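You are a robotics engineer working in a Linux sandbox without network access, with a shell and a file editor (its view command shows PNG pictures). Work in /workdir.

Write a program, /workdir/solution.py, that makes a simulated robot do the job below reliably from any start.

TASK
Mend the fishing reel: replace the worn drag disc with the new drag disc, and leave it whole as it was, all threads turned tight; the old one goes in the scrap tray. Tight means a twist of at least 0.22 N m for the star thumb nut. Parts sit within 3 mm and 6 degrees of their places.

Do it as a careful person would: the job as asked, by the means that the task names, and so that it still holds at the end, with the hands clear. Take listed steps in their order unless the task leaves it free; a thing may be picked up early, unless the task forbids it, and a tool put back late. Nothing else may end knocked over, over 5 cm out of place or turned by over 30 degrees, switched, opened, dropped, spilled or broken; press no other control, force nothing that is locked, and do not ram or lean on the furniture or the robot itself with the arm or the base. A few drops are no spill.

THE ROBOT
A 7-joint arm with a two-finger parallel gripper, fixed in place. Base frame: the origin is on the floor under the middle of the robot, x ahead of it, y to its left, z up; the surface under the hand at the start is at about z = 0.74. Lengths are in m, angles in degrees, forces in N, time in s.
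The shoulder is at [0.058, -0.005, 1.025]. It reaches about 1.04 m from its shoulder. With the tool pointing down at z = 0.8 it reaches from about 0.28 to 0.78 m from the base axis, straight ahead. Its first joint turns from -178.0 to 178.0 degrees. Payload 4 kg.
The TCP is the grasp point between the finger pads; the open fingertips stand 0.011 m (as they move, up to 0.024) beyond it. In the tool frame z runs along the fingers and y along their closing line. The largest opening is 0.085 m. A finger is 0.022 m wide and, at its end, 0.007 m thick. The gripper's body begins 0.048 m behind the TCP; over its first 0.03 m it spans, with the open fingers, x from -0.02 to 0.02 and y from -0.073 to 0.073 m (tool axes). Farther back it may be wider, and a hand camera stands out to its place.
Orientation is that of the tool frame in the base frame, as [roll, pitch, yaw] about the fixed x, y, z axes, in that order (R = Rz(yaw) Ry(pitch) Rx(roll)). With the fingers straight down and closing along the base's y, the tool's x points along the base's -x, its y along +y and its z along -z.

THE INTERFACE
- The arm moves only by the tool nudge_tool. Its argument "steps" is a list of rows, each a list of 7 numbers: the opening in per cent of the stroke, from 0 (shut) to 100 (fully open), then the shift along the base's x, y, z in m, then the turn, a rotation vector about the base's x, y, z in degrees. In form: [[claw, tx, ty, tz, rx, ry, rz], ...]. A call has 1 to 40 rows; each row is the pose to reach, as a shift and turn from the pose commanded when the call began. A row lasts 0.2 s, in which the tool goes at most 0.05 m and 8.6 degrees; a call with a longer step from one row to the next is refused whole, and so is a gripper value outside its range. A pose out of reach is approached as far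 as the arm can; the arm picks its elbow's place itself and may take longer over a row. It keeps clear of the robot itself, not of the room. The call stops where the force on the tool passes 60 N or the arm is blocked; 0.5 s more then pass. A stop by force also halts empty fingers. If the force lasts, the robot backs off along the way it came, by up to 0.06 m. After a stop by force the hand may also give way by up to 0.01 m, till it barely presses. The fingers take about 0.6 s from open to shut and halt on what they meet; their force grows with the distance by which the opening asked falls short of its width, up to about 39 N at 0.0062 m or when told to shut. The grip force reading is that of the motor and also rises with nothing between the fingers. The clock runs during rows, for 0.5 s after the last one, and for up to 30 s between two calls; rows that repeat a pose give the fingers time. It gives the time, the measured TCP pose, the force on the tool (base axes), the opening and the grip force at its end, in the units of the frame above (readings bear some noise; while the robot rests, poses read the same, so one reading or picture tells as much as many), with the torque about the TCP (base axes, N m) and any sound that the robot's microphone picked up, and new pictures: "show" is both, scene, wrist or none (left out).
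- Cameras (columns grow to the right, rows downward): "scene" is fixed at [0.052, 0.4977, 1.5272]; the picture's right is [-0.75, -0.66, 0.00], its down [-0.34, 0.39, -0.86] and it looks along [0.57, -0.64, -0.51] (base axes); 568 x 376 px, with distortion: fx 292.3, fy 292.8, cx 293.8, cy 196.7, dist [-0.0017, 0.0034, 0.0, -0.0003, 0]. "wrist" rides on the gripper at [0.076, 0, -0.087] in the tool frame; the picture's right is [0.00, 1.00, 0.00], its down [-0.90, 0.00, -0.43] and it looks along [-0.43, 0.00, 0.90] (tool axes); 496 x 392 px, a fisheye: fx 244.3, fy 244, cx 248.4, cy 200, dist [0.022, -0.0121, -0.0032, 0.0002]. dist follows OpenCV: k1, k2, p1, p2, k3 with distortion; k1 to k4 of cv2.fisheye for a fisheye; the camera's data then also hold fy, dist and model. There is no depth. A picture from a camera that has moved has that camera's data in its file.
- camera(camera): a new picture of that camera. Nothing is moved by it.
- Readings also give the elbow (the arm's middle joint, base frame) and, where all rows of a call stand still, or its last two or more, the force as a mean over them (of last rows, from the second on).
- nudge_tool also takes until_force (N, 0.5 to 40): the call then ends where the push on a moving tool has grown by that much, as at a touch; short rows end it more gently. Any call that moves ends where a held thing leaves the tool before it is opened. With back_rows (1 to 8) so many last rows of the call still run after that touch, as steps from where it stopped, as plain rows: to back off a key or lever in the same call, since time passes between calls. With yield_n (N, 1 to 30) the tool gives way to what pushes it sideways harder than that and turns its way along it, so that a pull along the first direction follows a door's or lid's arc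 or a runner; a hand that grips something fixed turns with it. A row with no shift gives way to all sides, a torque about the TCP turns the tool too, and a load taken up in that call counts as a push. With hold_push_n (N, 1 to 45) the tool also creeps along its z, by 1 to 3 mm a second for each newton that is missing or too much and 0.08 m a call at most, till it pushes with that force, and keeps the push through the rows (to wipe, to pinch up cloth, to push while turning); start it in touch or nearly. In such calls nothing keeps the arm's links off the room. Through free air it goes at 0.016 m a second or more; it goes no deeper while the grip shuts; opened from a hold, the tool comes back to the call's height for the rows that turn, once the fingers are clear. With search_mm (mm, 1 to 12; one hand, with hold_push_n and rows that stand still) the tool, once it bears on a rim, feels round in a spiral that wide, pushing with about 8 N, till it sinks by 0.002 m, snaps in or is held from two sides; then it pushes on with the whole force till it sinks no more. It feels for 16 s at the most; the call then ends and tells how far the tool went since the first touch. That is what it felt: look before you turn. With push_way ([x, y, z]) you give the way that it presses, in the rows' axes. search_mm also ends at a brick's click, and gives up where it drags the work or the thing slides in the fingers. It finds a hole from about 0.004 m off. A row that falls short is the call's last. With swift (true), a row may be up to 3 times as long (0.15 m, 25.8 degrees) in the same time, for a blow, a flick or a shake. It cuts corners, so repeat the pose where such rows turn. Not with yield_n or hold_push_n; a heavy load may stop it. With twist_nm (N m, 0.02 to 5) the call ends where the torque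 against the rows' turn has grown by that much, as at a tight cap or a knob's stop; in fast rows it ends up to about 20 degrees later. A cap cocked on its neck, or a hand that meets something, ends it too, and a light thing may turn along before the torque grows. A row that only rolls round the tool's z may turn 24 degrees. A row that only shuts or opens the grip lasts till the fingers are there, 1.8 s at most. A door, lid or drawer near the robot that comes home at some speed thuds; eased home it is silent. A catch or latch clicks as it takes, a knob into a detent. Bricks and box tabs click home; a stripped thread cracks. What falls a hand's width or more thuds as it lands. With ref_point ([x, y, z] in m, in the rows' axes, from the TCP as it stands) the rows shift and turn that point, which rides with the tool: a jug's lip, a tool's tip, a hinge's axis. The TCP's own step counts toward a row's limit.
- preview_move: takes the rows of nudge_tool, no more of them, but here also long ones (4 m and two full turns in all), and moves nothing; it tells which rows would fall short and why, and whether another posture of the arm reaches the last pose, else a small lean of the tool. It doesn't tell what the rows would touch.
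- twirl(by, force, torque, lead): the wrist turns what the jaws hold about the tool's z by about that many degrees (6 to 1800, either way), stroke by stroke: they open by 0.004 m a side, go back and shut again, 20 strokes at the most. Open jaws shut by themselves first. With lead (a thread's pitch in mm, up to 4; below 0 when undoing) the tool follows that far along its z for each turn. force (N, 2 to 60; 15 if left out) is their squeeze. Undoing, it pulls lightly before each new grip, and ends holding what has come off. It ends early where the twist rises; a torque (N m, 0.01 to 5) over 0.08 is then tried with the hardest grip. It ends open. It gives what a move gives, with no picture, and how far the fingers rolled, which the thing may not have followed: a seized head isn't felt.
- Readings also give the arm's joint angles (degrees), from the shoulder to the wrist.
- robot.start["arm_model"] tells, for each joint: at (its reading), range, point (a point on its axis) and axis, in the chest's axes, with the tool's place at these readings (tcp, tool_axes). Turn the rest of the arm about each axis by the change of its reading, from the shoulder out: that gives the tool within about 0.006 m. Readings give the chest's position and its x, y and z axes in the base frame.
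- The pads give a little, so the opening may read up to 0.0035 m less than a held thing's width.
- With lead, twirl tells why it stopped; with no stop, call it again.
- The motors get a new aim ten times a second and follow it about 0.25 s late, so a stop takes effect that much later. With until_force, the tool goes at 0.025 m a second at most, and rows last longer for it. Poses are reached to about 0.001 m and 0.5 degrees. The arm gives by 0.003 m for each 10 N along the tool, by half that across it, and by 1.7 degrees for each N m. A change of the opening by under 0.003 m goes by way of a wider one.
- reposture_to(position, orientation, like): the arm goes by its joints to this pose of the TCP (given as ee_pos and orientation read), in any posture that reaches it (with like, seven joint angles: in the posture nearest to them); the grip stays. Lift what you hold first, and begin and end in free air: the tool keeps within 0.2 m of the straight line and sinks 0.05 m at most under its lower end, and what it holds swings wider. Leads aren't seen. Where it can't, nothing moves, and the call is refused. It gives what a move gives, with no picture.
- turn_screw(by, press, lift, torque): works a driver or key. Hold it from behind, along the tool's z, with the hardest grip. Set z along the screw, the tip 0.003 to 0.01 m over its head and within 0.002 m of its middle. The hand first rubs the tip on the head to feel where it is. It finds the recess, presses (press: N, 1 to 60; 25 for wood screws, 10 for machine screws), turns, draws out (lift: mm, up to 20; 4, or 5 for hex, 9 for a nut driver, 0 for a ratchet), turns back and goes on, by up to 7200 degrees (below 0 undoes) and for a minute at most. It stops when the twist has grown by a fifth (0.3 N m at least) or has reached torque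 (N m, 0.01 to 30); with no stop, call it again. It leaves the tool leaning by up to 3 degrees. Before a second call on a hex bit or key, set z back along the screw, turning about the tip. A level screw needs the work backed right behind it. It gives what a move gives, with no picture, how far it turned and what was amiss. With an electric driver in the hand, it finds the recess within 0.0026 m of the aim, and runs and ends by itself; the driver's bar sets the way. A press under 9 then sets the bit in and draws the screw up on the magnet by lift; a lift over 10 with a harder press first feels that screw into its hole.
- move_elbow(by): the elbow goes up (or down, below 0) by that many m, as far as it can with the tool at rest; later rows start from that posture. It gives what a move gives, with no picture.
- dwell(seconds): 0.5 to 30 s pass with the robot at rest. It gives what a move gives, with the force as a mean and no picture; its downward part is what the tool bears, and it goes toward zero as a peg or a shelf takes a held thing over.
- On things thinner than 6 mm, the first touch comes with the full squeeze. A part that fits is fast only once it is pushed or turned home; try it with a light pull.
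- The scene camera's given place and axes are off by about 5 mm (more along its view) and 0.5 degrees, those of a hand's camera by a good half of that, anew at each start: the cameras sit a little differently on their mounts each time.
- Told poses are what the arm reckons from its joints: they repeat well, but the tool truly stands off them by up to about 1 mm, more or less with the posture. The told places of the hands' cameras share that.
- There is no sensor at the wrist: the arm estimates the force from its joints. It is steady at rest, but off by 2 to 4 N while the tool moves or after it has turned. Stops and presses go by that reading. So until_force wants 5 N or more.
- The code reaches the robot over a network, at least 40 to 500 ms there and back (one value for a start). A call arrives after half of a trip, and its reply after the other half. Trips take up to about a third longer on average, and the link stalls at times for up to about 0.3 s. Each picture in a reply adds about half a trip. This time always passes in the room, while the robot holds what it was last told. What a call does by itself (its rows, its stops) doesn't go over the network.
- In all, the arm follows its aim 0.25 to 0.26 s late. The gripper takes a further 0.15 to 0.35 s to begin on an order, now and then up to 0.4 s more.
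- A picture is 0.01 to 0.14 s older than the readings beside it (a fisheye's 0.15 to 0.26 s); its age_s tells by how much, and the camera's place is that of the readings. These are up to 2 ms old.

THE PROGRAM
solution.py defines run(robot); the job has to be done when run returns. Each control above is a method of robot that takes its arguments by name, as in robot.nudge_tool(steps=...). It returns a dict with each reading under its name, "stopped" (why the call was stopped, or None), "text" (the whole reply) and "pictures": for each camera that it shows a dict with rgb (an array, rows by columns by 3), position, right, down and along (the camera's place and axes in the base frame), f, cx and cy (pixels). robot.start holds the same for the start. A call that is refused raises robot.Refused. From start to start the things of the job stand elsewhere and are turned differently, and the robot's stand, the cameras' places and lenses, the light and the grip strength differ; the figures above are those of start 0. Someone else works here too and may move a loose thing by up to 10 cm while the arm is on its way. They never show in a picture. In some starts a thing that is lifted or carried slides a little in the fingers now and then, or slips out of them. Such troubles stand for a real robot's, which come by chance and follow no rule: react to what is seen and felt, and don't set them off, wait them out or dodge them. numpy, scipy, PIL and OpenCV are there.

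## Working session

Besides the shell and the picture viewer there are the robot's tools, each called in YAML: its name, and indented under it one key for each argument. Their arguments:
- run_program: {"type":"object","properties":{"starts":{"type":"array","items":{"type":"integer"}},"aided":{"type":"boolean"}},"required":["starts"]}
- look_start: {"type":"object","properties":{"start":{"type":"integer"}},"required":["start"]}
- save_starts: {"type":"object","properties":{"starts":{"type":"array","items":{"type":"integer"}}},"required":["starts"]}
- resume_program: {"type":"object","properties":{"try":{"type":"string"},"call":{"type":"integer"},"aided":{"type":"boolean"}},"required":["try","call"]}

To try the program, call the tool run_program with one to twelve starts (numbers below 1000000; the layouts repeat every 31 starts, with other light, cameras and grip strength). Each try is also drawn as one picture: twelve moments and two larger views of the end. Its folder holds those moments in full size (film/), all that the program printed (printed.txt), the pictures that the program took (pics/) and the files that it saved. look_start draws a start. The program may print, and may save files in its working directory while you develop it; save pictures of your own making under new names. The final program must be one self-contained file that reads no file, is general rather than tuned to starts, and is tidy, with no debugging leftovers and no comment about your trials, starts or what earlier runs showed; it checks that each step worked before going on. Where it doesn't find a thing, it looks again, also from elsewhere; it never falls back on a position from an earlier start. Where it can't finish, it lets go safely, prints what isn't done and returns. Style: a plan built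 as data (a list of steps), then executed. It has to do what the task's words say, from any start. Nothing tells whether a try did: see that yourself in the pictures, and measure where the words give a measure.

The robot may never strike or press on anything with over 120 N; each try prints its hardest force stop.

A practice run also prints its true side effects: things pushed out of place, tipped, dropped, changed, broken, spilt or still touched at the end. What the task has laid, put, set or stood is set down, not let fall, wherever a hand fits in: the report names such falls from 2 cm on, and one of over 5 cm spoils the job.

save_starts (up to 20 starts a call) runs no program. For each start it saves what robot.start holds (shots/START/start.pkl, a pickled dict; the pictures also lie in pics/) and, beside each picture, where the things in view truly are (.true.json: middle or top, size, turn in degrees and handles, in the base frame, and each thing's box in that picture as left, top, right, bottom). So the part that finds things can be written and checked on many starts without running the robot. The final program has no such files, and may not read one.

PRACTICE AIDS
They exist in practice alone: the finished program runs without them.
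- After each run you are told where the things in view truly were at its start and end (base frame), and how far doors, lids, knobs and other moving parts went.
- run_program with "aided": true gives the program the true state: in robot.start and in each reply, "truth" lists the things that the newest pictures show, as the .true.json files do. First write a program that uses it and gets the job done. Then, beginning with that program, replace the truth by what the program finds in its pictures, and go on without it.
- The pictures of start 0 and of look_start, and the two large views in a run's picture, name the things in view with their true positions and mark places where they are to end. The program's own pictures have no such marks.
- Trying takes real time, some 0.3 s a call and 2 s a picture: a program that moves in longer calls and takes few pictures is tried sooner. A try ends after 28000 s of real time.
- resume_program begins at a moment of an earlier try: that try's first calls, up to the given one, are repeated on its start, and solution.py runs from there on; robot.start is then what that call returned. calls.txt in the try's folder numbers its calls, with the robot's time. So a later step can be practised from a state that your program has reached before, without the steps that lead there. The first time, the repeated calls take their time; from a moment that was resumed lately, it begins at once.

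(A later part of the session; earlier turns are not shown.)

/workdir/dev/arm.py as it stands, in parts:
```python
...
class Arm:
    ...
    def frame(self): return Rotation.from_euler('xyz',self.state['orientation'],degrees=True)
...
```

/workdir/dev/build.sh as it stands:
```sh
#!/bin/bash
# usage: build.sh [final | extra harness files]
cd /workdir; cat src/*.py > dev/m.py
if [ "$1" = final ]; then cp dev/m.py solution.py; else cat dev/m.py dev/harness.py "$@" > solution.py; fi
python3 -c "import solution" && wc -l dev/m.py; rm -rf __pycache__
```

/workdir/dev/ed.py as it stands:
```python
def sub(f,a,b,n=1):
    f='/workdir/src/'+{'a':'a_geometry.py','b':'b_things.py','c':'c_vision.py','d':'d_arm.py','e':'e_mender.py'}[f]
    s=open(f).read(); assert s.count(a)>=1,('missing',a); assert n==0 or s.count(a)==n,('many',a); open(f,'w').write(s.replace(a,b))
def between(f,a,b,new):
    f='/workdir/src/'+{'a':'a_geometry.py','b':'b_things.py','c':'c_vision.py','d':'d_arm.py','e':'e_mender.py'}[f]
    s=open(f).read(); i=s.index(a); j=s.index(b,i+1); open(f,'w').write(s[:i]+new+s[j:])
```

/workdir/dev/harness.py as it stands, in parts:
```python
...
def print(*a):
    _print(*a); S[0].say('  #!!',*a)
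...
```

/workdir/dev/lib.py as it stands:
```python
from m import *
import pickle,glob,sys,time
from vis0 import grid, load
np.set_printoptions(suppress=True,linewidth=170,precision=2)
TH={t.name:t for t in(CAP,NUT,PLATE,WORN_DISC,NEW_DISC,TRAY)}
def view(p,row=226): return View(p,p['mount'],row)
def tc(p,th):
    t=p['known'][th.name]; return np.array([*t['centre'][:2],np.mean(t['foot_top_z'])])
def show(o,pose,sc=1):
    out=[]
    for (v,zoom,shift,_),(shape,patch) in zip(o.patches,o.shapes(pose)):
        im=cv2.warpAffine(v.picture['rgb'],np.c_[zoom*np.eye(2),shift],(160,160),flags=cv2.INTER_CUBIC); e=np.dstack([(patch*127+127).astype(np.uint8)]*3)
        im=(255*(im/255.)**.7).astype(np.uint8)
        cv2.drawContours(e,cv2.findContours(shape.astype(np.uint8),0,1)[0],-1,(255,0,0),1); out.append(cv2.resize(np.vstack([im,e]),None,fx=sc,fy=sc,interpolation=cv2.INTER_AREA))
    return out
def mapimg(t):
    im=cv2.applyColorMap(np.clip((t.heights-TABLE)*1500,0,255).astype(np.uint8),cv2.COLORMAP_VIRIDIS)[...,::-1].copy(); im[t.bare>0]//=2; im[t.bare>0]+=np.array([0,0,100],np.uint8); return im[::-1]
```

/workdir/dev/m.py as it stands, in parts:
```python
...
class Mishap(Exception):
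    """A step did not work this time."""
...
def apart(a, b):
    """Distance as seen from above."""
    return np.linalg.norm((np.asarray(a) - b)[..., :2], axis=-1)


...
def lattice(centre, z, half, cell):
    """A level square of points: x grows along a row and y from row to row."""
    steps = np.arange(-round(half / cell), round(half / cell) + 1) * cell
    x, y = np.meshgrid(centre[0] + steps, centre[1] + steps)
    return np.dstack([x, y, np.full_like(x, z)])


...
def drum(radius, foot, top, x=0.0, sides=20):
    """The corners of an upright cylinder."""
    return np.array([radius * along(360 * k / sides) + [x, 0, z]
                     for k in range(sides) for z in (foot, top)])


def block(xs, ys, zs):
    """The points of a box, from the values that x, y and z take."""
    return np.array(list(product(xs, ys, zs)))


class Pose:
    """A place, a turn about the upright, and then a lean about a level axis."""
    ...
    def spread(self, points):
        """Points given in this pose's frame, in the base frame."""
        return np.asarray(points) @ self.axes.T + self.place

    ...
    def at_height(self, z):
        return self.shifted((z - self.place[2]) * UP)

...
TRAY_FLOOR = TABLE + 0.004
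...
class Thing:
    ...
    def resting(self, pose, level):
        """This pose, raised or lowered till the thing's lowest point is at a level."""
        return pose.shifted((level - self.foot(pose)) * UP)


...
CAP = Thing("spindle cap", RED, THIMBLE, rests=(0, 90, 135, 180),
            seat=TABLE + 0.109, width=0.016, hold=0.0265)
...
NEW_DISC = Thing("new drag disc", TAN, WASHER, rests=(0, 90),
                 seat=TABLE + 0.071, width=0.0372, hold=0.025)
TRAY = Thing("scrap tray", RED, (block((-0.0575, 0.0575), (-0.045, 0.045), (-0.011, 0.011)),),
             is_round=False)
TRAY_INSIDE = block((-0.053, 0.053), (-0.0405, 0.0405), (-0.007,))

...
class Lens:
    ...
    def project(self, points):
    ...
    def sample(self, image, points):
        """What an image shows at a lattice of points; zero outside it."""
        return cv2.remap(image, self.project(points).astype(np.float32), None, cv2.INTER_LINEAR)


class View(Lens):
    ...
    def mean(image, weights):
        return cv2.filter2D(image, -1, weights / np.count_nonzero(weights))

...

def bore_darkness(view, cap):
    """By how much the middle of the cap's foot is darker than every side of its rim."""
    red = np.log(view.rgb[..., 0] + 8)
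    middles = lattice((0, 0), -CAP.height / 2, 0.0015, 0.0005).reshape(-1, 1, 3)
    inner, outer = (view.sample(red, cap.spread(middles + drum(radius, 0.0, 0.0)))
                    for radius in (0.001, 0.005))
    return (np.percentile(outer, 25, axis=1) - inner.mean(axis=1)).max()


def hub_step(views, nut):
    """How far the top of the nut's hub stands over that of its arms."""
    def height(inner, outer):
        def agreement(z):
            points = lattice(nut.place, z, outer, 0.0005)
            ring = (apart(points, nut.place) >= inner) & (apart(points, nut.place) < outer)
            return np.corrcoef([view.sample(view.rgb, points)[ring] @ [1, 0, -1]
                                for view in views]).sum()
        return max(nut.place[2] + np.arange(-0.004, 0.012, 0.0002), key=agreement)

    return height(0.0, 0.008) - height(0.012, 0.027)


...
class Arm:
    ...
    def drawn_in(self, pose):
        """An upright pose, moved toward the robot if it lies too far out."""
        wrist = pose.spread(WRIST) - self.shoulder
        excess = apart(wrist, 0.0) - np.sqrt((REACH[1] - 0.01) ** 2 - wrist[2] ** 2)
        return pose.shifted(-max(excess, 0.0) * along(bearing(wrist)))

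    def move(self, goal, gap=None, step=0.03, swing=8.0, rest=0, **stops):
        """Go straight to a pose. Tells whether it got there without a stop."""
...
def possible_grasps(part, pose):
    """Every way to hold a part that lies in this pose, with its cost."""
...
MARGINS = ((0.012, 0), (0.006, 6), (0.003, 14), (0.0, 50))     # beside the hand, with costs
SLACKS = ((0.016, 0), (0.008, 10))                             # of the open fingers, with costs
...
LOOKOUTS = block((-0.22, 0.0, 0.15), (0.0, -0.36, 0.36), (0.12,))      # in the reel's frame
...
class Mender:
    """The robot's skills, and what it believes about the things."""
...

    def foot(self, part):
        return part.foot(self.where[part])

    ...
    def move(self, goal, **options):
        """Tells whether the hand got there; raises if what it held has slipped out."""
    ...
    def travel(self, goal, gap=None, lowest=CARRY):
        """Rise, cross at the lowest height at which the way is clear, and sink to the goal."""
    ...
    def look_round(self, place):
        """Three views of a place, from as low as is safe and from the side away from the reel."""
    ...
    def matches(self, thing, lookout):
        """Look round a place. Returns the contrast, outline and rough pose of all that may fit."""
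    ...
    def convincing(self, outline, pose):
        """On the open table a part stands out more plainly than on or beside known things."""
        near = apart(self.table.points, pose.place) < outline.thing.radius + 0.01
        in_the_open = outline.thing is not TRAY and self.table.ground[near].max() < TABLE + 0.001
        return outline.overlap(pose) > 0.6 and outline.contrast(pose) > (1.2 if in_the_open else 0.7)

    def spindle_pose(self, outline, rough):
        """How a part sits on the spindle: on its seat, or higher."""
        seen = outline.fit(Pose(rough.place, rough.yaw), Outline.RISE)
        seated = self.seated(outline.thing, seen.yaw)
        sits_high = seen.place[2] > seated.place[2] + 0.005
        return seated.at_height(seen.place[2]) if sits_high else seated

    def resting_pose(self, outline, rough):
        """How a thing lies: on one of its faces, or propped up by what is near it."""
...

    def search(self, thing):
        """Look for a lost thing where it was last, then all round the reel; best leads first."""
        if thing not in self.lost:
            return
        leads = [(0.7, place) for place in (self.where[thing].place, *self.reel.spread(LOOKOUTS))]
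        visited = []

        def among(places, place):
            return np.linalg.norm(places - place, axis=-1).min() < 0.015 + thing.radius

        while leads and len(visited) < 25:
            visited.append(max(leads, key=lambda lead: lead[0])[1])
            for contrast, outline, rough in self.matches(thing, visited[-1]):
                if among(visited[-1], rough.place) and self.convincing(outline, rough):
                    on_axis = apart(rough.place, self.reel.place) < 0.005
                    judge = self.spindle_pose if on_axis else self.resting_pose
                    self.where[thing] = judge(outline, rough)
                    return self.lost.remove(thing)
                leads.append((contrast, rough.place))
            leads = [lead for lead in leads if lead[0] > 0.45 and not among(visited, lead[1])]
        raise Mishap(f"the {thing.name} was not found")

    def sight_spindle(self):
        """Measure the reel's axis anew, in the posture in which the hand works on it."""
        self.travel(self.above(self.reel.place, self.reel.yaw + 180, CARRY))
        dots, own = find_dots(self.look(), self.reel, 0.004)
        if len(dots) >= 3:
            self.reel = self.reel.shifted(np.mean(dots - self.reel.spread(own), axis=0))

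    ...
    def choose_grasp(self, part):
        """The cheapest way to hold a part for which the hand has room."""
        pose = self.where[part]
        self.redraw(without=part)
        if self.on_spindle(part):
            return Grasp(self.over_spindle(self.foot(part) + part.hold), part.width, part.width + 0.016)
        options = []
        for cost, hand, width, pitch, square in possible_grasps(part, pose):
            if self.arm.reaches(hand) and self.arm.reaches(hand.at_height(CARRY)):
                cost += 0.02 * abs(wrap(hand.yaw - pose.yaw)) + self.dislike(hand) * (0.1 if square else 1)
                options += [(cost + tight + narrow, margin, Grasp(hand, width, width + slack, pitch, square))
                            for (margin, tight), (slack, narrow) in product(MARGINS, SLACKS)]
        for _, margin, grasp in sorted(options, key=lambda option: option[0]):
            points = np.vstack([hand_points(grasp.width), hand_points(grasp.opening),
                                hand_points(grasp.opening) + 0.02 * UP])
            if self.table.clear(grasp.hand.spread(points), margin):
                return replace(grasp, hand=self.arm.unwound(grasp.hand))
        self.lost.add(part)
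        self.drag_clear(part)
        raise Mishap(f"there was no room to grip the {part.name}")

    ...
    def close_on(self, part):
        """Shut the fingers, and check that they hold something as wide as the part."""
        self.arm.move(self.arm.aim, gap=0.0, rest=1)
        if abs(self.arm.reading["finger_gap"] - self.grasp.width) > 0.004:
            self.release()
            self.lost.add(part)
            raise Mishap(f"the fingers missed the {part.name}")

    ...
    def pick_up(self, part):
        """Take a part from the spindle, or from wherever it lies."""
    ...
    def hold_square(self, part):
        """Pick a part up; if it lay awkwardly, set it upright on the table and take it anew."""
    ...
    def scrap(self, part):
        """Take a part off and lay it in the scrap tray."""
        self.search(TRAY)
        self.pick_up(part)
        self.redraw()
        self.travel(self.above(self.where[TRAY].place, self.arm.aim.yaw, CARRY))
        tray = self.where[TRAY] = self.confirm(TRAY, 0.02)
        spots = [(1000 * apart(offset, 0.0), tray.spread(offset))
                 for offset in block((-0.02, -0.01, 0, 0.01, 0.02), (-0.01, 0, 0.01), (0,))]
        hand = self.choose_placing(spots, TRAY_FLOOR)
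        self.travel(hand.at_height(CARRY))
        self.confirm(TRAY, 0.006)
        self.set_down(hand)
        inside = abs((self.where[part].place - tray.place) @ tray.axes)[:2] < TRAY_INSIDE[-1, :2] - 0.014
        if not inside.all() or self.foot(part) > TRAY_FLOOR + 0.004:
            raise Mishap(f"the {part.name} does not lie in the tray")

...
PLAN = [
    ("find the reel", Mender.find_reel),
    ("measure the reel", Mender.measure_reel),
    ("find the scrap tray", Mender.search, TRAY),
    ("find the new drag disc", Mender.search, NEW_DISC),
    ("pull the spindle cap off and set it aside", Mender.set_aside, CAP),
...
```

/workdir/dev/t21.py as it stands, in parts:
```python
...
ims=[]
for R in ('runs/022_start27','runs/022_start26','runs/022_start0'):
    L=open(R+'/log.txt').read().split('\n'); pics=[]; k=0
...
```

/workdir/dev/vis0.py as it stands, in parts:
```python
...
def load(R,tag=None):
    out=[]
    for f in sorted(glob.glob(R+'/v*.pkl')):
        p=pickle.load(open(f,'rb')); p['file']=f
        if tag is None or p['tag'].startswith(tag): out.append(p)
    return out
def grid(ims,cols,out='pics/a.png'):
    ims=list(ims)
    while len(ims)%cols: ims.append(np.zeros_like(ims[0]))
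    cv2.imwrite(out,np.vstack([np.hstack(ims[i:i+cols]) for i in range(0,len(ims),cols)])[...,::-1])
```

```bash
cd /workdir && cat > dev/p4.py <<'EOF'
from ed import *
between('c','def bore_darkness','def hub_step','''def ring_brightness(views, pose, middles, radius):
    """The log of the red that views show all round circles, which are given in a pose's frame."""
    points = pose.spread(middles[:, None] + drum(radius, 0.0, 0.0))
    return np.mean([view.sample(np.log(view.rgb[..., 0] + 8), points) for view in views], axis=0)


def bore_darkness(view, cap):
    """By how much the middle of the cap's foot is darker than every side of its rim."""
    middles = lattice((0, 0), -CAP.height / 2, 0.0015, 0.0005).reshape(-1, 3)
    inner, outer = (ring_brightness([view], cap, middles, radius) for radius in (0.001, 0.005))
    return (np.percentile(outer, 25, axis=1) - inner.mean(axis=1)).max()


def cap_in_tray(views, tray):
    """In the red tray the red cap shows by the shade all round it. Returns its place, or None."""
    middles = block(np.arange(-0.046, 0.047, 0.001), np.arange(-0.035, 0.036, 0.001), (0.005,))
    inner, outer = (ring_brightness(views, tray, middles, radius) for radius in (0.005, 0.0095))
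    shade = np.percentile(inner - outer, 15, axis=1)
    return tray.spread(middles[shade.argmax()]) if shade.max() > 0.14 else None


''')
sub('b','block((-0.053, 0.053), (-0.0405, 0.0405), (-0.007,))','block((-0.050, 0.050), (-0.037, 0.037), (-0.007,))')
between('e','    def search','    def sight_spindle','''    def follow_leads(self, thing):
        """Look where a thing was last and all round the reel, and closer at whatever may be it."""
        leads = [(0.7, place) for place in (self.where[thing].place, *self.reel.spread(LOOKOUTS))]
        visited = []

        def among(places, place):
            return np.linalg.norm(places - place, axis=-1).min() < 0.015 + thing.radius

        while leads and len(visited) < 25:
            visited.append(max(leads, key=lambda lead: lead[0])[1])
            for contrast, outline, rough in self.matches(thing, visited[-1]):
                if among(visited[-1], rough.place) and self.convincing(outline, rough):
                    if apart(rough.place, self.reel.place) < 0.005:
                        return self.spindle_pose(outline, rough)
                    return self.resting_pose(outline, rough)
                leads.append((contrast, rough.place))
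            leads = [lead for lead in leads if lead[0] > 0.45 and not among(visited, lead[1])]
        return None

    def search(self, thing):
        """Find a thing if it is lost. The cap has the tray's colour, so that is found first."""
        if thing not in self.lost:
            return
        if thing is CAP:
            self.lost.add(TRAY)
            self.search(TRAY)
        pose = self.follow_leads(thing)
        if pose is None and thing is CAP:
            views = list(self.look_round(self.where[TRAY].place))
            pose = views and cap_in_tray(views, self.where[TRAY])
        if not pose:
            raise Mishap(f"the {thing.name} was not found")
        self.where[thing] = pose
        self.lost.remove(thing)

''')
sub('c','''Returns its place, or None."""
    middles = block(np''','''Returns a pose, or None."""
    middles = block(np''')
sub('c','''    return tray.spread(middles[shade.argmax()]) if shade.max() > 0.14 else None''','''    pose = CAP.resting(Pose(tray.spread(middles[shade.argmax()])), TRAY_FLOOR)
    return pose if shade.max() > 0.14 else None''')
sub('e','''    def foot(self, part):''','''    def in_tray(self, part):
        tray = self.where[TRAY]
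        offset = (self.where[part].place - tray.place) @ tray.axes
        return (abs(offset[:2]) < TRAY_INSIDE[-1, :2]).all() and self.foot(part) < TRAY_FLOOR + 0.004

    def foot(self, part):''')
sub('e','''        inside = abs((self.where[part].place - tray.place) @ tray.axes)[:2] < TRAY_INSIDE[-1, :2] - 0.014
        if not inside.all() or self.foot(part) > TRAY_FLOOR + 0.004:
''','''        if not self.in_tray(part) or self.where[part].tilt > 10:
''')
sub('e','''        options = []
        for cost, hand, width, pitch, square in possible_grasps(part, pose):
''','''        well_seen = not (part is CAP and self.in_tray(part))
        margins = MARGINS if self.setbacks % 2 else MARGINS[:-1]
        options = []
        for cost, hand, width, pitch, square in possible_grasps(part, pose):
            square = square and well_seen
''')
sub('e','in product(MARGINS, SLACKS)]','in product(margins, SLACKS)]')
sub('e','- self.grasp.width) > 0.004:','- self.grasp.width) > 0.006:')
EOF
python3 dev/p4.py; cat > dev/x_tray2.py <<'EOF'

def play(m):
    rng=np.random.default_rng(int(abs(m.mount[0]*1e7))+S[0].n)
    if m.setbacks: return m.hold_square(CAP)
    m.pick_up(CAP); tray=m.where[TRAY]
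    m.travel(m.arm.drawn_in(Pose(tray.spread([rng.choice([-1,1])*rng.uniform(.028,.04),rng.uniform(-.028,.028),0]),m.arm.aim.yaw,rng.choice([0,1,1])*rng.uniform(-10,10,2)).at_height(0.81+rng.uniform(0,.04))))
    m.arm.move(m.arm.aim,gap=0.03,rest=8);  m.move(m.arm.aim,gap=0.0,rest=3)
PLAN[4:]=[('scrap',Mender.scrap,NEW_DISC)]+[('play',play)]*3
EOF
dev/build.sh dev/x_tray2.py
```

```text
1417 dev/m.py
```

run_program:
  starts: [8,10,14,37]
  aided: true

```text
start 8: the program ran to its end; ended at 731 s after 423 calls; force stops 0; side effects: reel cap is still touched; picture: runs/025_start8/film.png
truly, at the start (base frame, m): reel spool middle [0.23, 0.61, 0.799], turned 0.0 degrees; new drag disc middle [0.217, 0.421, 0.744], turned -95.0 degrees; pressure plate middle [0.23, 0.61, 0.826], turned 0.0 degrees; star thumb nut middle [0.23, 0.61, 0.839], turned 0.0 degrees; spindle cap middle [0.23, 0.61, 0.856], turned 0.0 degrees; worn drag disc middle [0.23, 0.61, 0.815], turned 0.0 degrees; reel scrap top [0.448, 0.684, 0.744], turned -5.0 degrees
truly, at the end (base frame, m): reel spool middle [0.23, 0.61, 0.799], turned 0.0 degrees; new drag disc middle [0.447, 0.686, 0.748], turned -91.0 degrees; pressure plate middle [0.23, 0.61, 0.826], turned 0.0 degrees; star thumb nut middle [0.23, 0.61, 0.839], turned 0.0 degrees; spindle cap middle [0.213, 0.463, 0.877], turned -122.0 degrees; worn drag disc middle [0.23, 0.61, 0.815], turned 0.0 degrees; reel scrap top [0.448, 0.684, 0.744], turned -5.0 degrees; scrap tray middle [0.448, 0.684, 0.751], turned -5.0 degrees; reel leaflet middle [0.345, 0.871, 0.873], turned 5.0 degrees
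Trouble in the step 'play': the spindle cap slipped out of the fingers
Trouble in the step 'play': the spindle cap slipped out of the fingers
Trouble in the step 'play': the spindle cap slipped out of the fingers
The reel is mended, and the worn disc lies in the scrap tray.
cpu 41 calls 423 clock 730.9

start 10: the program ran to its end; ended at 715 s after 457 calls; force stops 0; side effects: reel cap is still touched; picture: runs/025_start10/film.png
truly, at the start (base frame, m): reel spool middle [0.56, -0.23, 0.799], turned -90.0 degrees; new drag disc middle [0.395, -0.3, 0.744], turned -51.0 degrees; pressure plate middle [0.56, -0.23, 0.826], turned -90.0 degrees; star thumb nut middle [0.56, -0.23, 0.839], turned -90.0 degrees; spindle cap middle [0.56, -0.23, 0.856], turned -90.0 degrees; worn drag disc middle [0.56, -0.23, 0.815], turned -90.0 degrees; reel scrap top [0.513, -0.417, 0.744], turned -87.0 degrees; scrap tray middle [0.513, -0.417, 0.751], turned -87.0 degrees
truly, at the end (base frame, m): reel spool middle [0.56, -0.23, 0.799], turned -90.0 degrees; new drag disc middle [0.515, -0.417, 0.748], turned -51.0 degrees; pressure plate middle [0.56, -0.23, 0.826], turned -90.0 degrees; star thumb nut middle [0.56, -0.23, 0.839], turned -90.0 degrees; spindle cap middle [0.414, -0.216, 0.876], turned -98.0 degrees; worn drag disc middle [0.56, -0.23, 0.815], turned -90.0 degrees; reel scrap top [0.513, -0.417, 0.744], turned -87.0 degrees; scrap tray middle [0.513, -0.417, 0.751], turned -87.0 degrees; reel leaflet middle [0.852, -0.281, 0.873], turned -74.0 degrees
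Trouble in the step 'play': the spindle cap slipped out of the fingers
Trouble in the step 'play': the spindle cap slipped out of the fingers
Trouble in the step 'play': the spindle cap slipped out of the fingers
The reel is mended, and the worn disc lies in the scrap tray.
cpu 46 calls 457 clock 714.6

start 14: the program ran to its end; ended at 1079 s after 613 calls; force stops 0; side effects: none; picture: runs/025_start14/film.png
truly, at the start (base frame, m): reel spool middle [0.558, 0.375, 0.799], turned -45.0 degrees; new drag disc middle [0.376, 0.468, 0.744], turned 4.0 degrees; pressure plate middle [0.558, 0.375, 0.826], turned -45.0 degrees; star thumb nut middle [0.558, 0.375, 0.839], turned -45.0 degrees; spindle cap middle [0.558, 0.375, 0.856], turned -45.0 degrees; worn drag disc middle [0.558, 0.375, 0.815], turned -45.0 degrees; reel scrap top [0.574, 0.175, 0.744], turned -71.0 degrees; scrap tray middle [0.574, 0.175, 0.751], turned -71.0 degrees
truly, at the end (base frame, m): reel spool middle [0.558, 0.375, 0.799], turned -45.0 degrees; new drag disc middle [0.575, 0.177, 0.748], turned -9.0 degrees; pressure plate middle [0.558, 0.375, 0.826], turned -45.0 degrees; star thumb nut middle [0.558, 0.375, 0.839], turned -45.0 degrees; spindle cap middle [0.573, 0.126, 0.751], turned 73.0 degrees; worn drag disc middle [0.558, 0.375, 0.815], turned -45.0 degrees; reel scrap top [0.574, 0.175, 0.744], turned -71.0 degrees; scrap tray middle [0.574, 0.175, 0.751], turned -71.0 degrees
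Trouble in the step 'play': the spindle cap slipped out of the fingers
Trouble in the step 'play': there was no room to grip the spindle cap
Trouble in the step 'play': there was no room to grip the spindle cap
Trouble in the step 'play': the spindle cap was not found
Trouble in the step 'play': the spindle cap was not found
Trouble in the step 'play': the spindle cap was not found
Trouble in the step 'play': the spindle cap was not found
Trouble in the step 'play': the spindle cap was not found
Not done: play; play; play
cpu 79 calls 613 clock 1079.1

start 37: the program ran to its end; ended at 1316 s after 756 calls; force stops 0; side effects: reel cap is still touched; picture: runs/025_start37/film.png
truly, at the start (base frame, m): reel spool middle [0.523, 0.481, 0.799], turned -45.0 degrees; new drag disc middle [0.378, 0.596, 0.744], turned -16.0 degrees; pressure plate middle [0.523, 0.481, 0.826], turned -45.0 degrees; star thumb nut middle [0.523, 0.481, 0.839], turned -45.0 degrees; worn drag disc middle [0.523, 0.481, 0.815], turned -45.0 degrees; reel scrap top [0.6, 0.318, 0.744], turned -67.0 degrees
truly, at the end (base frame, m): reel spool middle [0.523, 0.481, 0.799], turned -45.0 degrees; new drag disc middle [0.601, 0.32, 0.748], turned -17.0 degrees; pressure plate middle [0.523, 0.481, 0.826], turned -45.0 degrees; star thumb nut middle [0.523, 0.481, 0.839], turned -45.0 degrees; spindle cap middle [0.413, 0.383, 0.876], turned -34.0 degrees; worn drag disc middle [0.523, 0.481, 0.815], turned -45.0 degrees; reel scrap top [0.6, 0.318, 0.744], turned -67.0 degrees; scrap tray middle [0.6, 0.318, 0.751], turned -67.0 degrees; reel leaflet middle [0.787, 0.531, 0.873], turned -63.0 degrees
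Trouble in the step 'play': the spindle cap slipped out of the fingers
Trouble in the step 'play': the spindle cap slipped out of the fingers
Trouble in the step 'play': the arm did not arrive (stopped in row 1: the held thing left the tool; the commanded pose is now the measured one)
Trouble in the step 'play': the spindle cap slipped out of the fingers
Trouble in the step 'play': the spindle cap slipped out of the fingers
Trouble in the step 'play': there was no room to grip the spindle cap
Trouble in the step 'play': there was no room to grip the spindle cap
Trouble in the step 'play': the arm did not arrive (out of reach)
Trouble in the step 'play': the spindle cap is not where it should be
The reel is mended, and the worn disc lies in the scrap tray.
cpu 88 calls 756 clock 1315.6
```

```bash
cd /workdir; for s in 14 37; do echo == $s; grep "#!!\|# found spin\|# grasp\|pick_up .*stopped\|close_on \|drag_clear \|drag_clear>feel\|out of reach\|left the" runs/025_start$s/log.txt | cut -c1-170 | head -60; done; cat > dev/t28.py <<'EOF'
from lib import *
ims=[]
for R in ('runs/025_start14','runs/025_start37'):
    P=[p for p in load(R) if p['tag'].endswith('search>look_from')]
    for p in P[:9 if R.endswith('14') else 15]:
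        tray=Pose(tc(p,TRAY),p['known'][TRAY.name]['yaw'])
        pts=tray.spread(lattice((0,0),0.005,0.07,0.0007))[18:-18]
        v=view(p); ims.append(v.sample(v.rgb,pts).astype(np.uint8))
grid(ims,6)
EOF
python3 dev/t28.py
```

```text
== 14
  # grasp new drag disc [375.8  467.74 765.   225.04   0.     0.  ] pitch 0.0 True 0.016
  # grasp new drag disc [376.18 468.11 765.   225.04   0.     0.  ] pitch 0.0 True 0.016
64 pick_up>close_on [0.3767, 0.4684, 0.7654] [180.0, 0.0, 45.1] F [0.8, -1.5, -1.5] T 0.06 g 0.0366 j 38 58 -36 79 37 55 -37 
  # grasp spindle cap [559.12 374.79 875.5  225.04   0.     0.  ] pitch 0.0 True 0.016
80 pick_up>close_on [0.5592, 0.3752, 0.8752] [-179.8, 0.3, 44.9] F [-1.1, 0.5, 1.6] T 0.17 g 0.0159 j 22 57 -40 57 33 76 -10 
  #!! Trouble in the step 'play': the spindle cap slipped out of the fingers
  # found spindle cap at [573.72 127.26 751.5 ] tilt 0 err [-0.28 -0.74 -0.  ] true tilt 180 dyaw -12
163 drag_clear>feel [0.5715, 0.132, 0.7825] [-179.9, 0.1, 15.0] F [-1.2, -0.1, 1.1] T 0.08 g 0.0 j -6 53 -36 87 36 52 -27 ['stopped in row 14: the force on the tool chang
164 choose_grasp>drag_clear [0.5716, 0.132, 0.7825] [180.0, 0.1, 15.0] F [-1.5, -0.3, 2.8] T 0.06 g 0.0 j -6 53 -36 87 36 52 -27 
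165 choose_grasp>drag_clear [0.5584, 0.1534, 0.7815] [180.0, 0.1, 15.0] F [0.5, -0.3, -1.6] T -0.05 g 0.0 j -3 52 -36 89 36 51 -30 
  #!! Trouble in the step 'play': there was no room to grip the spindle cap
  # found spindle cap at [573.69 127.29 751.5 ] tilt 0 err [-0.31 -0.71 -0.  ] true tilt 180 dyaw -13
243 drag_clear>feel [0.5708, 0.1319, 0.7826] [-179.9, 0.1, 14.9] F [1.1, -0.3, 0.7] T 0.06 g 0.0 j -7 54 -39 87 39 53 -29 ['stopped in row 14: the force on the tool chang
244 choose_grasp>drag_clear [0.5709, 0.1319, 0.7826] [-179.9, 0.1, 14.9] F [0.8, -0.4, 2.5] T 0.08 g 0.0 j -7 54 -39 87 39 53 -29 
245 choose_grasp>drag_clear [0.5588, 0.1532, 0.7814] [-179.9, 0.1, 15.0] F [-0.5, 0.2, 0.0] T 0.1 g 0.0 j -5 53 -38 89 39 52 -32 
  #!! Trouble in the step 'play': there was no room to grip the spindle cap
  #!! Trouble in the step 'play': the spindle cap was not found
  #!! Trouble in the step 'play': the spindle cap was not found
  #!! Trouble in the step 'play': the spindle cap was not found
  #!! Trouble in the step 'play': the spindle cap was not found
  #!! Trouble in the step 'play': the spindle cap was not found
  #!! Not done: play; play; play
  #!! cpu 79 calls 613 clock 1079.1
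== 37
  # grasp new drag disc [377.33 595.68 765.   225.01   0.     0.  ] pitch 0.0 True 0.016
  # grasp new drag disc [376.95 596.05 765.   225.01   0.     0.  ] pitch 0.0 True 0.016
82 pick_up>close_on [0.3774, 0.5961, 0.7648] [-180.0, -0.1, 45.0] F [-1.0, 0.8, 0.7] T 0.12 g 0.0374 j 66 66 12 47 -12 68 -11 
  # grasp spindle cap [522.33 481.18 875.5  225.01   0.     0.  ] pitch 0.0 True 0.016
98 pick_up>close_on [0.5232, 0.4807, 0.8755] [-179.8, 0.2, 44.9] F [1.2, -2.9, -0.5] T -0.08 g 0.0161 j 50 59 12 42 -11 80 4 
  #!! Trouble in the step 'play': the spindle cap slipped out of the fingers
  # found spindle cap at [608.52 294.74 751.5 ] tilt 0 err [-0.48 -0.26 -0.  ] true tilt 0 dyaw -15
  # grasp spindle cap [611.52 289.54 770.5  300.     0.     0.  ] pitch 0.0 False 0.016
182 pick_up>close_on [0.6115, 0.2902, 0.771] [180.0, 0.1, 120.0] F [-0.9, 0.3, -2.0] T 0.08 g 0.0157 j 24 59 -9 64 9 58 87 
  #!! Trouble in the step 'play': the spindle cap slipped out of the fingers
188 look_from>travel [0.4176, 0.3792, 0.7841] [179.6, 0.0, 120.0] F [-1.0, -0.2, 0.3] T -0.15 g 0.0 j 41 46 -9 90 10 44 66 ['stopped in row 1: the held thing left the too
  #!! Trouble in the step 'play': the arm did not arrive (stopped in row 1: the held thing left the tool; the commanded pose is now the measured one)
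  # found spindle cap at [411.63 384.43 747.5 ] tilt 0 err [-0.37  0.43  0.  ] true tilt 0 dyaw 20
  # grasp spindle cap [411.63 384.43 766.5   75.     0.     0.  ] pitch 0.0 True 0.016
  # grasp spindle cap [411.25 384.18 766.5   90.     0.     0.  ] pitch 0.0 True 0.016
212 pick_up>close_on [0.4111, 0.385, 0.7668] [-179.8, 0.0, -89.9] F [0.0, -0.1, -1.7] T 0.13 g 0.0161 j 69 52 37 92 -38 50 -107 
  #!! Trouble in the step 'play': the spindle cap slipped out of the fingers
  # found spindle cap at [619.61 289.85 751.5 ] tilt 0 err [ 0.61 -0.15 -0.  ] true tilt 0 dyaw -1
  # grasp spindle cap [619.61 289.85 770.5  300.     0.     0.  ] pitch 0.0 False 0.016
297 pick_up>close_on [0.6197, 0.2896, 0.7704] [-180.0, 0.0, 120.2] F [-0.6, -0.5, -0.2] T 0.14 g 0.0161 j 22 60 -11 62 11 60 86 
  # found spindle cap at [412.38 384.38 747.5 ] tilt 0 err [-0.62  0.38  0.  ] true tilt 0 dyaw 29
  # grasp spindle cap [412.38 384.38 766.5   90.     0.     0.  ] pitch 0.0 True 0.016
  # grasp spindle cap [412.38 384.38 766.5   90.     0.     0.  ] pitch 0.0 True 0.016
329 pick_up>close_on [0.4125, 0.3848, 0.7669] [-179.7, -0.2, -89.9] F [-0.6, 1.4, -0.5] T -0.11 g 0.0157 j 67 51 34 91 -35 48 -110 
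  #!! Trouble in the step 'play': the spindle cap slipped out of the fingers
  # found spindle cap at [615.   346.45 751.5 ] tilt 0 err [-2.    0.45 -0.  ] true tilt 180 dyaw 7
426 drag_clear>feel [0.615, 0.3462, 0.7828] [-179.8, 0.0, 44.9] F [-1.1, 1.7, 1.6] T 0.08 g 0.0 j 34 62 4 54 -4 65 16 ['stopped in row 14: the force on the tool changed b
427 choose_grasp>drag_clear [0.6152, 0.3463, 0.7828] [-179.8, 0.0, 44.9] F [-0.7, 1.5, 3.2] T 0.08 g 0.0 j 34 62 4 54 -4 65 16 
428 choose_grasp>drag_clear [0.5935, 0.3594, 0.7818] [-179.8, 0.0, 44.9] F [0.6, -1.5, -1.3] T -0.07 g 0.0 j 36 60 4 58 -4 63 14 
  #!! Trouble in the step 'play': there was no room to grip the spindle cap
  # found spindle cap at [612.22 348.53 751.5 ] tilt 0 err [-0.78  0.53 -0.  ] true tilt 180 dyaw 4
506 drag_clear>feel [0.6128, 0.3488, 0.7826] [180.0, -0.1, 44.8] F [-0.9, -1.3, 0.1] T 0.0 g 0.0 j 32 61 -2 54 1 64 12 ['stopped in row 15: the force on the tool changed 
507 choose_grasp>drag_clear [0.6128, 0.3488, 0.7826] [180.0, -0.1, 44.8] F [-0.9, -1.8, 1.6] T 0.0 g 0.0 j 32 61 -2 54 1 64 12 
508 choose_grasp>drag_clear [0.5884, 0.3553, 0.7827] [179.9, -0.2, 44.8] F [1.9, 1.7, 2.1] T -0.13 g 0.0 j 33 59 -2 60 2 61 10 
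  #!! Trouble in the step 'play': there was no room to grip the spindle cap
  # found spindle cap at [588.15 354.56 751.5 ] tilt 0 err [-1.85 -0.44 -0.  ] true tilt 180 dyaw 4
  # grasp spindle cap [589.7  348.76 770.5  285.     0.     0.  ] pitch 0.0 False 0.016
587 pick_up>close_on [0.5895, 0.3483, 0.7702] [-180.0, 0.1, 105.0] F [1.1, 1.6, -0.8] T -0.15 g 0.0157 j 25 61 -19 60 19 61 61 
  # found spindle cap at [412.38 383.25 747.5 ] tilt 180 err [-0.62  0.25  0.  ] true tilt 180 dyaw 4
  # grasp spindle cap [407.38 391.9  766.47 300.   -34.64 -20.  ] pitch 140 False 0.016
615 pick_up>close_on [0.4068, 0.3922, 0.7659] [179.9, 40.2, 120.2] F [1.2, 2.5, -1.6] T -0.18 g 0.0161 j 62 65 -8 67 39 80 35 
  # found spindle cap at [427.25 369.12 747.5 ] tilt 180 err [-0.75  0.12  0.  ] true tilt 180 dyaw 26
  # grasp spindle cap [420.19 376.19 766.47 315.   -28.28 -28.28] pitch 140 False 0.016
645 pick_up>close_on [0.42, 0.3763, 0.7662] [-179.9, 40.1, 135.0] F [-0.6, 1.5, 0.0] T -0.1 g 0.0157 j 59 60 -14 81 52 71 35 
655 set_down>release [0.3733, 0.377, 0.7626] [179.9, -69.6, -75.1] F [1.3, -1.3, -0.2] T -0.06 g 0.0318 j 78 93 43 27 2 118 -131 ['out of reach, approached as far as the 
656 set_down>rise [0.3732, 0.3795, 0.888] [-179.4, -69.4, -74.8] F [2.1, 0.4, 0.6] T -0.27 g 0.0318 j 83 81 49 38 5 118 -122 ['out of reach, approached as far as the arm 
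  #!! Trouble in the step 'play': the arm did not arrive (out of reach)
  # grasp spindle cap [381.   351.   774.75 300.     0.     0.  ] pitch 0.0 True 0.016
  #!! Trouble in the step 'play': the spindle cap is not where it should be
  # found spindle cap at [380.   327.62 747.5 ] tilt 180 err [-1.    0.62  0.  ] true tilt 180 dyaw 26
  # grasp spindle cap [375.42 344.73 759.05 105.   -67.61 -18.12] pitch -110 False 0.016
685 pick_up>close_on [0.3756, 0.3454, 0.7601] [179.9, -69.3, -74.8] F [-0.1, 0.5, 4.9] T 0.07 g 0.0161 j 83 90 47 43 -1 107 -129 
  # found spindle cap at [412.5  384.25 747.99] tilt 90 err [-1.5   1.25 -0.01] true tilt 86 dyaw -23
  # grasp spindle cap [413.19 383.06 767.84 120.    25.98  15.  ] pitch 60 False 0.016
719 pick_up>close_on [0.413, 0.3835, 0.7679] [-179.8, 30.2, -59.8] F [-0.2, 0.3, 0.4] T 0.04 g 0.0157 j 30 50 1 96 -47 44 -52 
  # found spindle cap at [412.38 383.37 747.5 ] tilt 0 err [-0.62  0.37  0.  ] true tilt 0 dyaw 4
  # grasp spindle cap [412.38 383.37 766.5  105.     0.     0.  ] pitch 0.0 True 0.016
  # grasp spindle cap [412.75 383.12 766.5  195.     0.     0.  ] pitch 0.0 True 0.016
754 pick_up>close_on [0.4129, 0.3831, 0.7664] [-179.9, 0.1, 15.1] F [0.9, 0.0, -0.5] T 0.05 g 0.0161 j 48 48 2 90 -2 42 -31 
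  #!! The reel is mended, and the worn disc lies in the scrap tray.
```

View /workdir/pics/a.png

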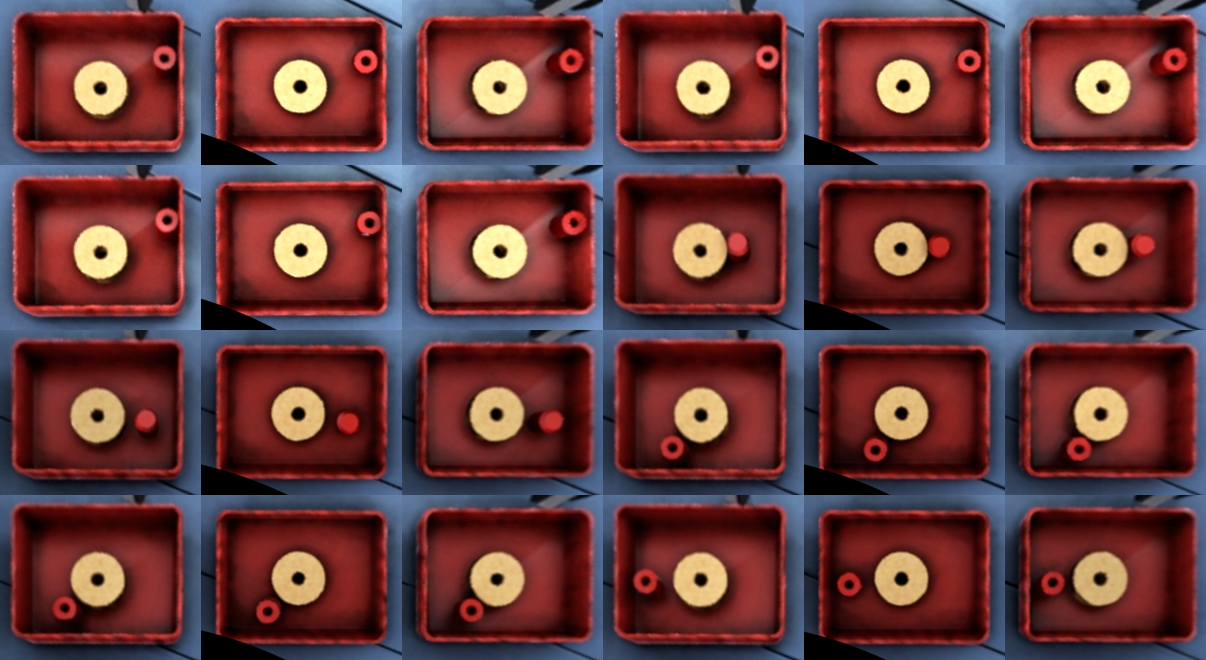

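```bash
cd /workdir && cat > dev/t29.py <<'EOF'
from lib import *
ims=[]
for R in ('runs/022_start0',):
    for p in load(R):
        t=p['known'].get(NEW_DISC.name)
        if not t or p.get('model')!='fisheye': continue
        c=tc(p,NEW_DISC); v=view(p); px=v.project(c)
        if np.linalg.norm(v.eye-c)<.21 and 30<px[1]<215 and abs(px[0]-248)<150 and c[2]<.76:
            im=cv2.getRectSubPix(p['rgb'],(64,64),tuple(map(float,px))); im=cv2.resize(im,None,fx=3.5,fy=3.5,interpolation=cv2.INTER_CUBIC)
            cv2.putText(im,str(t['tilt']),(3,18),0,.6,(255,255,255),2); ims.append(im)
print(t); grid(ims[:24],6)
EOF
python3 dev/t29.py
```

```text
{'name': 'new drag disc', 'centre': [0.611, -0.08, 0.815], 'size': [0.038, 0.036, 0.009], 'yaw': -152.0, 'tilt': 180, 'foot_top_z': [0.811, 0.82]}
```

View /workdir/pics/a.png

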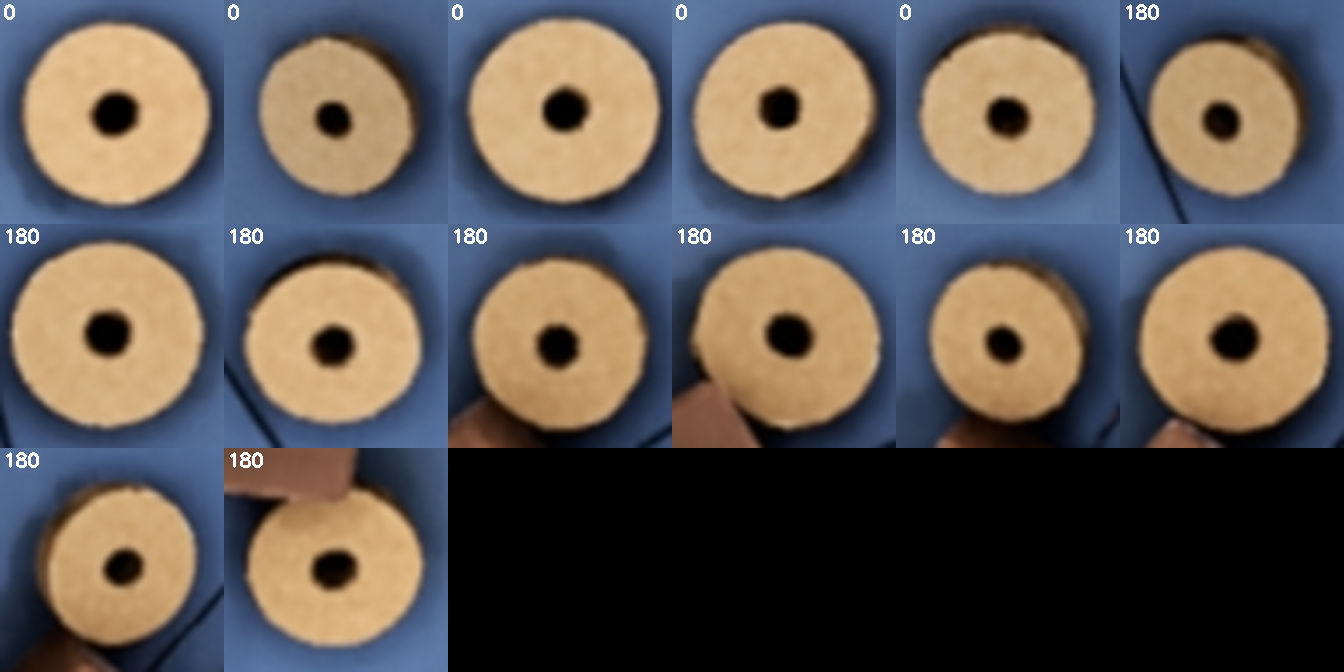

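```bash
cd /workdir; ls; wc -l src/*; cat dev/build.sh; cat dev/ed.py
```

```text
dev
pics
runs
shots
solution.py
src
start0
  116 src/a_geometry.py
   96 src/b_things.py
  251 src/c_vision.py
  228 src/d_arm.py
  726 src/e_mender.py
 1417 total
#!/bin/bash
# usage: build.sh [final | extra harness files]
cd /workdir; cat src/*.py > dev/m.py
if [ "$1" = final ]; then cp dev/m.py solution.py; else cat dev/m.py dev/harness.py "$@" > solution.py; fi
python3 -c "import solution" && wc -l dev/m.py; rm -rf __pycache__
def sub(f,a,b,n=1):
    f='/workdir/src/'+{'a':'a_geometry.py','b':'b_things.py','c':'c_vision.py','d':'d_arm.py','e':'e_mender.py'}[f]
    s=open(f).read(); assert s.count(a)>=1,('missing',a); assert n==0 or s.count(a)==n,('many',a); open(f,'w').write(s.replace(a,b))
def between(f,a,b,new):
    f='/workdir/src/'+{'a':'a_geometry.py','b':'b_things.py','c':'c_vision.py','d':'d_arm.py','e':'e_mender.py'}[f]
    s=open(f).read(); i=s.index(a); j=s.index(b,i+1); open(f,'w').write(s[:i]+new+s[j:])
```

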